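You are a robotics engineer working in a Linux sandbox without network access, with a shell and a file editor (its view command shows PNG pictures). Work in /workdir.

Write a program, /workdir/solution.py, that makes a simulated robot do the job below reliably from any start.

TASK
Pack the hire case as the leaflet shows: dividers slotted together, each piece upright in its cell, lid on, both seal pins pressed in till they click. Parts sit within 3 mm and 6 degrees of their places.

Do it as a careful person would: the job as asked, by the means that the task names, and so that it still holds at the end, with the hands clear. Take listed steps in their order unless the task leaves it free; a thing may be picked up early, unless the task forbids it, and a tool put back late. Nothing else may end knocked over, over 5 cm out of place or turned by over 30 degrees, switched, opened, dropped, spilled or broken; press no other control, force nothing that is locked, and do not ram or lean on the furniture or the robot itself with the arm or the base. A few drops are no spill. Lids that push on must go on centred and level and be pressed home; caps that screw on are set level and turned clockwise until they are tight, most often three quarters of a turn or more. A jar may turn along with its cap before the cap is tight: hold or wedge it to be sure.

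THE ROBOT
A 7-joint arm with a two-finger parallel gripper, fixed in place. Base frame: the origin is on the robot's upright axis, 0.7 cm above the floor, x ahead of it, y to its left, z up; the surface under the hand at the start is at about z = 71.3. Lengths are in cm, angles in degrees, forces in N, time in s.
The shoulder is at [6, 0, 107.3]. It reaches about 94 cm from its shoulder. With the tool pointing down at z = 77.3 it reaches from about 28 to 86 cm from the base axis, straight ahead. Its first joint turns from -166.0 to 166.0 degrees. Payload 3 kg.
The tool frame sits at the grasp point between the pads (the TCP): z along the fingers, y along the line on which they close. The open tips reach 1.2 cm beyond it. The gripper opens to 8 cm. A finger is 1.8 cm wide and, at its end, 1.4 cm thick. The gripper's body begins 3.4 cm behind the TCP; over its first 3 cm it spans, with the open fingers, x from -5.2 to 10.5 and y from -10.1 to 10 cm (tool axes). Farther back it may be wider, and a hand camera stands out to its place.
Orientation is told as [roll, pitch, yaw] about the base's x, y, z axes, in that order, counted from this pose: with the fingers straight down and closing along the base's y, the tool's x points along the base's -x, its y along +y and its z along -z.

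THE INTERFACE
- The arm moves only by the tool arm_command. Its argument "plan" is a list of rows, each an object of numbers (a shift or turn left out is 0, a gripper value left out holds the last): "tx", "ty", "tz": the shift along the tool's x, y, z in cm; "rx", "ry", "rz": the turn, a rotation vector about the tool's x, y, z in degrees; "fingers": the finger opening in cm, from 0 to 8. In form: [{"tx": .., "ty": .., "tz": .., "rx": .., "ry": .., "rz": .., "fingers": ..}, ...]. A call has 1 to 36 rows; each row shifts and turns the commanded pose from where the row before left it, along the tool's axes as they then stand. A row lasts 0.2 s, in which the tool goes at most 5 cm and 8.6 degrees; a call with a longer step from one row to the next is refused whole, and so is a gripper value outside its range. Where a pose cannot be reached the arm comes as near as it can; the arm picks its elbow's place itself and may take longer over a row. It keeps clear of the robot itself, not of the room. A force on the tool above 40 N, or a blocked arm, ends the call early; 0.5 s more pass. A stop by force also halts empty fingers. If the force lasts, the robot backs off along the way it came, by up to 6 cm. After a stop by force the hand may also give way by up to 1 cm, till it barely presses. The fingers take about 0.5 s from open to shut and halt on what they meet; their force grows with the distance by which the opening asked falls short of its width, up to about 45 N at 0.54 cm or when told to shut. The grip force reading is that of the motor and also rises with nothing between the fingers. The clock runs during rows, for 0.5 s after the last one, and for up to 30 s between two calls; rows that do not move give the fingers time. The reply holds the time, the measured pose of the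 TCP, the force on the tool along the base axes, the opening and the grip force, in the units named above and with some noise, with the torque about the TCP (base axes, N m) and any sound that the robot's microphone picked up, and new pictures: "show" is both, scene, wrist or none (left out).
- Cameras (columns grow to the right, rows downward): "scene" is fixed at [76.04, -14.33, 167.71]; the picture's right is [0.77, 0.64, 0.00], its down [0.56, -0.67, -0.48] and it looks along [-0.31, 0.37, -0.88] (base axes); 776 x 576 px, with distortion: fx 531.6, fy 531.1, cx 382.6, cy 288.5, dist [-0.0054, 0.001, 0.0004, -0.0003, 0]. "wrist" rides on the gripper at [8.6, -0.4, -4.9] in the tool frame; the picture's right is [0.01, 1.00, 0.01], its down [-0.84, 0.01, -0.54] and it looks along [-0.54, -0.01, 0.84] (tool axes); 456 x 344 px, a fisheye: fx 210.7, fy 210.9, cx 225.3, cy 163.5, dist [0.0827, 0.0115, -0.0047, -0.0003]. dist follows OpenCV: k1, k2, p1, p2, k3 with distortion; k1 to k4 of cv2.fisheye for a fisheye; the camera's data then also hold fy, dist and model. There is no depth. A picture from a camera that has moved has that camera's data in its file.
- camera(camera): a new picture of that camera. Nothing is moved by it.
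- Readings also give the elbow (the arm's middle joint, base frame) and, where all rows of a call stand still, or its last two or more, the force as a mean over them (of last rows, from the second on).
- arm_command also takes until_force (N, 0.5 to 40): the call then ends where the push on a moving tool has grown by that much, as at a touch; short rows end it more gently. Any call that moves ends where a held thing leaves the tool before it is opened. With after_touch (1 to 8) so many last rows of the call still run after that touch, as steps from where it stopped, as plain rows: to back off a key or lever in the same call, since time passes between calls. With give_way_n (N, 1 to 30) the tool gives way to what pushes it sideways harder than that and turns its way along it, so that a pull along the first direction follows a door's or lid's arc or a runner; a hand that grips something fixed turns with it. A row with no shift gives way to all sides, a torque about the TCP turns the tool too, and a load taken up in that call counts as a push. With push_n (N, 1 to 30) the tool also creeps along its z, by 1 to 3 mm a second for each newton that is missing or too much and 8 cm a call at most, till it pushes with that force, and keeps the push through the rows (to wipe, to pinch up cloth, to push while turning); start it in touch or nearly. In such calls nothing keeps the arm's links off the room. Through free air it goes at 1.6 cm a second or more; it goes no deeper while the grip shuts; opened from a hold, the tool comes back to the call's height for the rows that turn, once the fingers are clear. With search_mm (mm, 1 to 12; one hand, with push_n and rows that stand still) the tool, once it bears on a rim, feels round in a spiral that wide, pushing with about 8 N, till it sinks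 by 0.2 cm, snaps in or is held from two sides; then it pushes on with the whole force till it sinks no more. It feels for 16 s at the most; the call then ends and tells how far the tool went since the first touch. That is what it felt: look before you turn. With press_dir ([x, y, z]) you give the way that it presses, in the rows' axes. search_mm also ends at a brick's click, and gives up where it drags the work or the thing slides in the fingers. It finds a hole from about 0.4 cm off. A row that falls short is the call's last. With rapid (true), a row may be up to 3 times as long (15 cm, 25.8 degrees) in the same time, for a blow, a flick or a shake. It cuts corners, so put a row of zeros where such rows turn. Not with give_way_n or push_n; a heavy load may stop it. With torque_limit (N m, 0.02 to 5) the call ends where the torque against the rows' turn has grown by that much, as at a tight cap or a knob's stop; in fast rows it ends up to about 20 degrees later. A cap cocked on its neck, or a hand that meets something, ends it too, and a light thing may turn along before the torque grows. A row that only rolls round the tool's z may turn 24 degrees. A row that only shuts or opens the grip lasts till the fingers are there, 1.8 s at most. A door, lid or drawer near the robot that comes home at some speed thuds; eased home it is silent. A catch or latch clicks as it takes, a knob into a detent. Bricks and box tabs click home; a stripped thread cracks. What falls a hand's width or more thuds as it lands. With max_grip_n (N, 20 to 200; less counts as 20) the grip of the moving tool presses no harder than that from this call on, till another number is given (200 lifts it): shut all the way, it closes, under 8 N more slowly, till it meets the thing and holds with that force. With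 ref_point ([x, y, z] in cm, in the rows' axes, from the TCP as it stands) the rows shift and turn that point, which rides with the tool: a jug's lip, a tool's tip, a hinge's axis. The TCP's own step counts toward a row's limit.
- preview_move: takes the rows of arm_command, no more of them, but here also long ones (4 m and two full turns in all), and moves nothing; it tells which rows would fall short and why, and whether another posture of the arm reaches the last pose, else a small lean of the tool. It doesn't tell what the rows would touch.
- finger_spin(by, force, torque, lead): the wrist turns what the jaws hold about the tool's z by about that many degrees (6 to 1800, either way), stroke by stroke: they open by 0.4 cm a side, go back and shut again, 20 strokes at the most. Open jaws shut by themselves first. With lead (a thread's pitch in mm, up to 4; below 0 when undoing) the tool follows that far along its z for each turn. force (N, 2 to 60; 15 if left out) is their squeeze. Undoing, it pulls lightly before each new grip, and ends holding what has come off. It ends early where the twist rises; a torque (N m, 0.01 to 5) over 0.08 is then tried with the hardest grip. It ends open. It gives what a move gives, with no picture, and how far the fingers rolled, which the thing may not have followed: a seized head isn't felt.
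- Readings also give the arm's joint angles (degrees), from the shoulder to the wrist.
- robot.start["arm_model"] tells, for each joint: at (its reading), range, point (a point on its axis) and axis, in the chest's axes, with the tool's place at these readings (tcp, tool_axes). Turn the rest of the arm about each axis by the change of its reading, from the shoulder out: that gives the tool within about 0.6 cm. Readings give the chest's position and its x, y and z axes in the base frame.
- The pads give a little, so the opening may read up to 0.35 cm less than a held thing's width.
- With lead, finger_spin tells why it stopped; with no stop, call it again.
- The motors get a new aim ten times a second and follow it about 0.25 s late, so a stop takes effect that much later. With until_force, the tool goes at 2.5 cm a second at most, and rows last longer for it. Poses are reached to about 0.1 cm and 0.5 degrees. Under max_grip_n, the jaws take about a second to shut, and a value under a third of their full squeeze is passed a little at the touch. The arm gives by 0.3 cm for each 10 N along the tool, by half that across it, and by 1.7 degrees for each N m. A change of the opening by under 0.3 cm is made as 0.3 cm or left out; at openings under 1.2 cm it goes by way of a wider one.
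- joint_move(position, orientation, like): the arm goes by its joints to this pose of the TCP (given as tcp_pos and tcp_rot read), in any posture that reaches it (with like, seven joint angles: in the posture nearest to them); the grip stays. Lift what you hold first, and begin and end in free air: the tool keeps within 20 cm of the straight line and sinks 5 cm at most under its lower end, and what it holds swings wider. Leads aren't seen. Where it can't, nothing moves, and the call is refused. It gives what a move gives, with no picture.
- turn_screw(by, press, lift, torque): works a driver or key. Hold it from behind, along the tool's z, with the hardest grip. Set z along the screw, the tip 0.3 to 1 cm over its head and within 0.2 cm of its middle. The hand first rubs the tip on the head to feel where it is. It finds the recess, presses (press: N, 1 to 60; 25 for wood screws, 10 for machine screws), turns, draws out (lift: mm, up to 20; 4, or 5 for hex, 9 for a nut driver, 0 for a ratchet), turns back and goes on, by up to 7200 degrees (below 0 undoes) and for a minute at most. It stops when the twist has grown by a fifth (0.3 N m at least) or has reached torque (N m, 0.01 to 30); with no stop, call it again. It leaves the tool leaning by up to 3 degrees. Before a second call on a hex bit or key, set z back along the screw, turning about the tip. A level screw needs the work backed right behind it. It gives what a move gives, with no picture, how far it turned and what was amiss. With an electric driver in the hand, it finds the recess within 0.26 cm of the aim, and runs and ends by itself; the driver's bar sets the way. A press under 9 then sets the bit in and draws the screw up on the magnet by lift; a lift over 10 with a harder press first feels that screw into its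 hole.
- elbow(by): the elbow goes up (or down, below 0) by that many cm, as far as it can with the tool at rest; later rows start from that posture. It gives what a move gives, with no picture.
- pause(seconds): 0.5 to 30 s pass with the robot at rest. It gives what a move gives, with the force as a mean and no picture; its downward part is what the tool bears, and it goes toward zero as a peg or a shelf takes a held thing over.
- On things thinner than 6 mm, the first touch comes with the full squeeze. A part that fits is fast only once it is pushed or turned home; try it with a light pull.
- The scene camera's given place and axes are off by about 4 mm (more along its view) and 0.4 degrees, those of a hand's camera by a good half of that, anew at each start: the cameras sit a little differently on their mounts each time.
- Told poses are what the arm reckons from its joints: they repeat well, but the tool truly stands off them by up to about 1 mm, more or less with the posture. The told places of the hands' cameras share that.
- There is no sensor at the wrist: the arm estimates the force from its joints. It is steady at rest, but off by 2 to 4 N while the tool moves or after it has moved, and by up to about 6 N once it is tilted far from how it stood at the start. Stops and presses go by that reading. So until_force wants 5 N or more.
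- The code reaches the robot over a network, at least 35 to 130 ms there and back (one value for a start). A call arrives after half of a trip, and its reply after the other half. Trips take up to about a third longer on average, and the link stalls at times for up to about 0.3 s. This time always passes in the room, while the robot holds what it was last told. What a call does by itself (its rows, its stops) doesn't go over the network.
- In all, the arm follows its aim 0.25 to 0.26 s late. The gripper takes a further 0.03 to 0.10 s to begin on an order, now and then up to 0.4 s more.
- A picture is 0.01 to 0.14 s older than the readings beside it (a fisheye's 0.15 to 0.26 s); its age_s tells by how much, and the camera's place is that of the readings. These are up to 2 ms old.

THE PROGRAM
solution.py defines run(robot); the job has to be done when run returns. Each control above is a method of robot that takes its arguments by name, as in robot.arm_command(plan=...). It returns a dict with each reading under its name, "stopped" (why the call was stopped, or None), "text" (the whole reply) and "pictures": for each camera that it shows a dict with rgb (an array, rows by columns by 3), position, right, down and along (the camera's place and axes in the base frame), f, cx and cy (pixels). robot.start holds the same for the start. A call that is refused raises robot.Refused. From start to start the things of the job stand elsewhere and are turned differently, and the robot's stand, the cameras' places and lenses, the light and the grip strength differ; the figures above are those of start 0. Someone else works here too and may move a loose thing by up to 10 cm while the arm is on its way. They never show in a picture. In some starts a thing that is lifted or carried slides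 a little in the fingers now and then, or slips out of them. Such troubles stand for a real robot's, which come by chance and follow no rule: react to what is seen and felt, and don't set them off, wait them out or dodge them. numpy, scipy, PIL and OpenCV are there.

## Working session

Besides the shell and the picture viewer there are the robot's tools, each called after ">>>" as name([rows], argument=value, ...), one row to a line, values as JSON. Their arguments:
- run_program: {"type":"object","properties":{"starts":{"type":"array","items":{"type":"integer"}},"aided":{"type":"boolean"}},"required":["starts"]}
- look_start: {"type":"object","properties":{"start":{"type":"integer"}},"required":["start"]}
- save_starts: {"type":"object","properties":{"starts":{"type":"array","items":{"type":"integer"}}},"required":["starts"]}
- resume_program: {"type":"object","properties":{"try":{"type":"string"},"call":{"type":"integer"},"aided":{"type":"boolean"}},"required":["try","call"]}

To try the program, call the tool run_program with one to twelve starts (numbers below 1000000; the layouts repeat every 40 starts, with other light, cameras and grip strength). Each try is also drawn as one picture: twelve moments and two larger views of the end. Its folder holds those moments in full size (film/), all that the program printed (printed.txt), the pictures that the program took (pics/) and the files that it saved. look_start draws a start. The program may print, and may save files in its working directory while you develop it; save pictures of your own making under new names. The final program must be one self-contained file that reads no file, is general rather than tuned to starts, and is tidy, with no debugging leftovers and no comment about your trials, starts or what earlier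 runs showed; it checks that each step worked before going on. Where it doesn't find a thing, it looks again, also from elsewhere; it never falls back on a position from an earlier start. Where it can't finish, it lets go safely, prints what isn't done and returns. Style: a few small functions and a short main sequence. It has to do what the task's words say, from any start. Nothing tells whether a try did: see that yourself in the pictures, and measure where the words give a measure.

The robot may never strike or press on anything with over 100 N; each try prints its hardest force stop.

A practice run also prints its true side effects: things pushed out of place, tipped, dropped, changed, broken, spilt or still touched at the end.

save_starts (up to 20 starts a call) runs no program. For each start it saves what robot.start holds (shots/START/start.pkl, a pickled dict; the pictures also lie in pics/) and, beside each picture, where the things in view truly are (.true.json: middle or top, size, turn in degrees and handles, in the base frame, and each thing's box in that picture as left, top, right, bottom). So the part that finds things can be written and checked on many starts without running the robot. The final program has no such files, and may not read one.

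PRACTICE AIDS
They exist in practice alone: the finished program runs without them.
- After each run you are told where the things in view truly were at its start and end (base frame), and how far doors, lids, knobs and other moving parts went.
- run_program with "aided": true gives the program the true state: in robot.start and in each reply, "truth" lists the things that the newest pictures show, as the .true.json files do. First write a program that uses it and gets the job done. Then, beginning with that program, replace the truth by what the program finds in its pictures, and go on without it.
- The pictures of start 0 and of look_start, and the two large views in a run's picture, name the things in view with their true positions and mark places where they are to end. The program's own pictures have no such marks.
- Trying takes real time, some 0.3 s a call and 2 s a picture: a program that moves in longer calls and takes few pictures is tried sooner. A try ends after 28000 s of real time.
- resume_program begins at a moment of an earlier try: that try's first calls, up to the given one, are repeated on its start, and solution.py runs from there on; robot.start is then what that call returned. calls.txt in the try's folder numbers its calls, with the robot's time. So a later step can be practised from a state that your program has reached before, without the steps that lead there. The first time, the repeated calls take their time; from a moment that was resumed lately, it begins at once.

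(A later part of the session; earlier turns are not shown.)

View /tmp/end85.png

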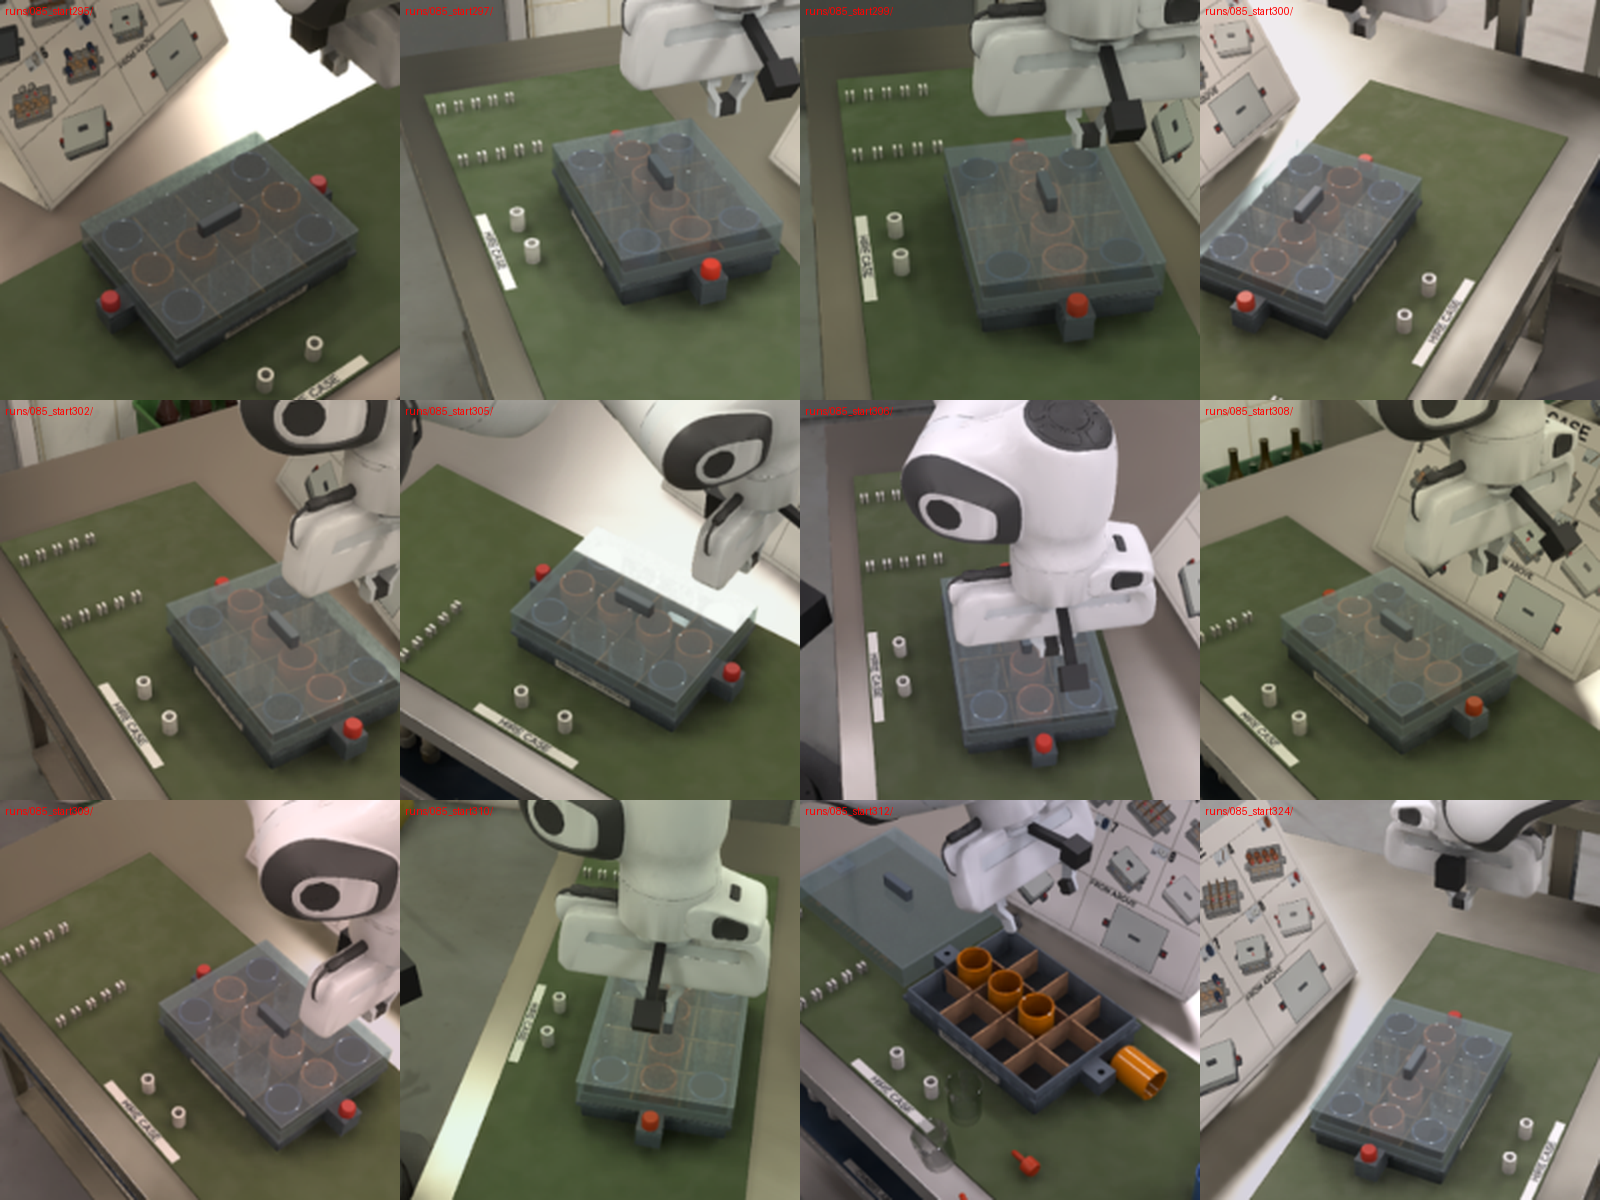

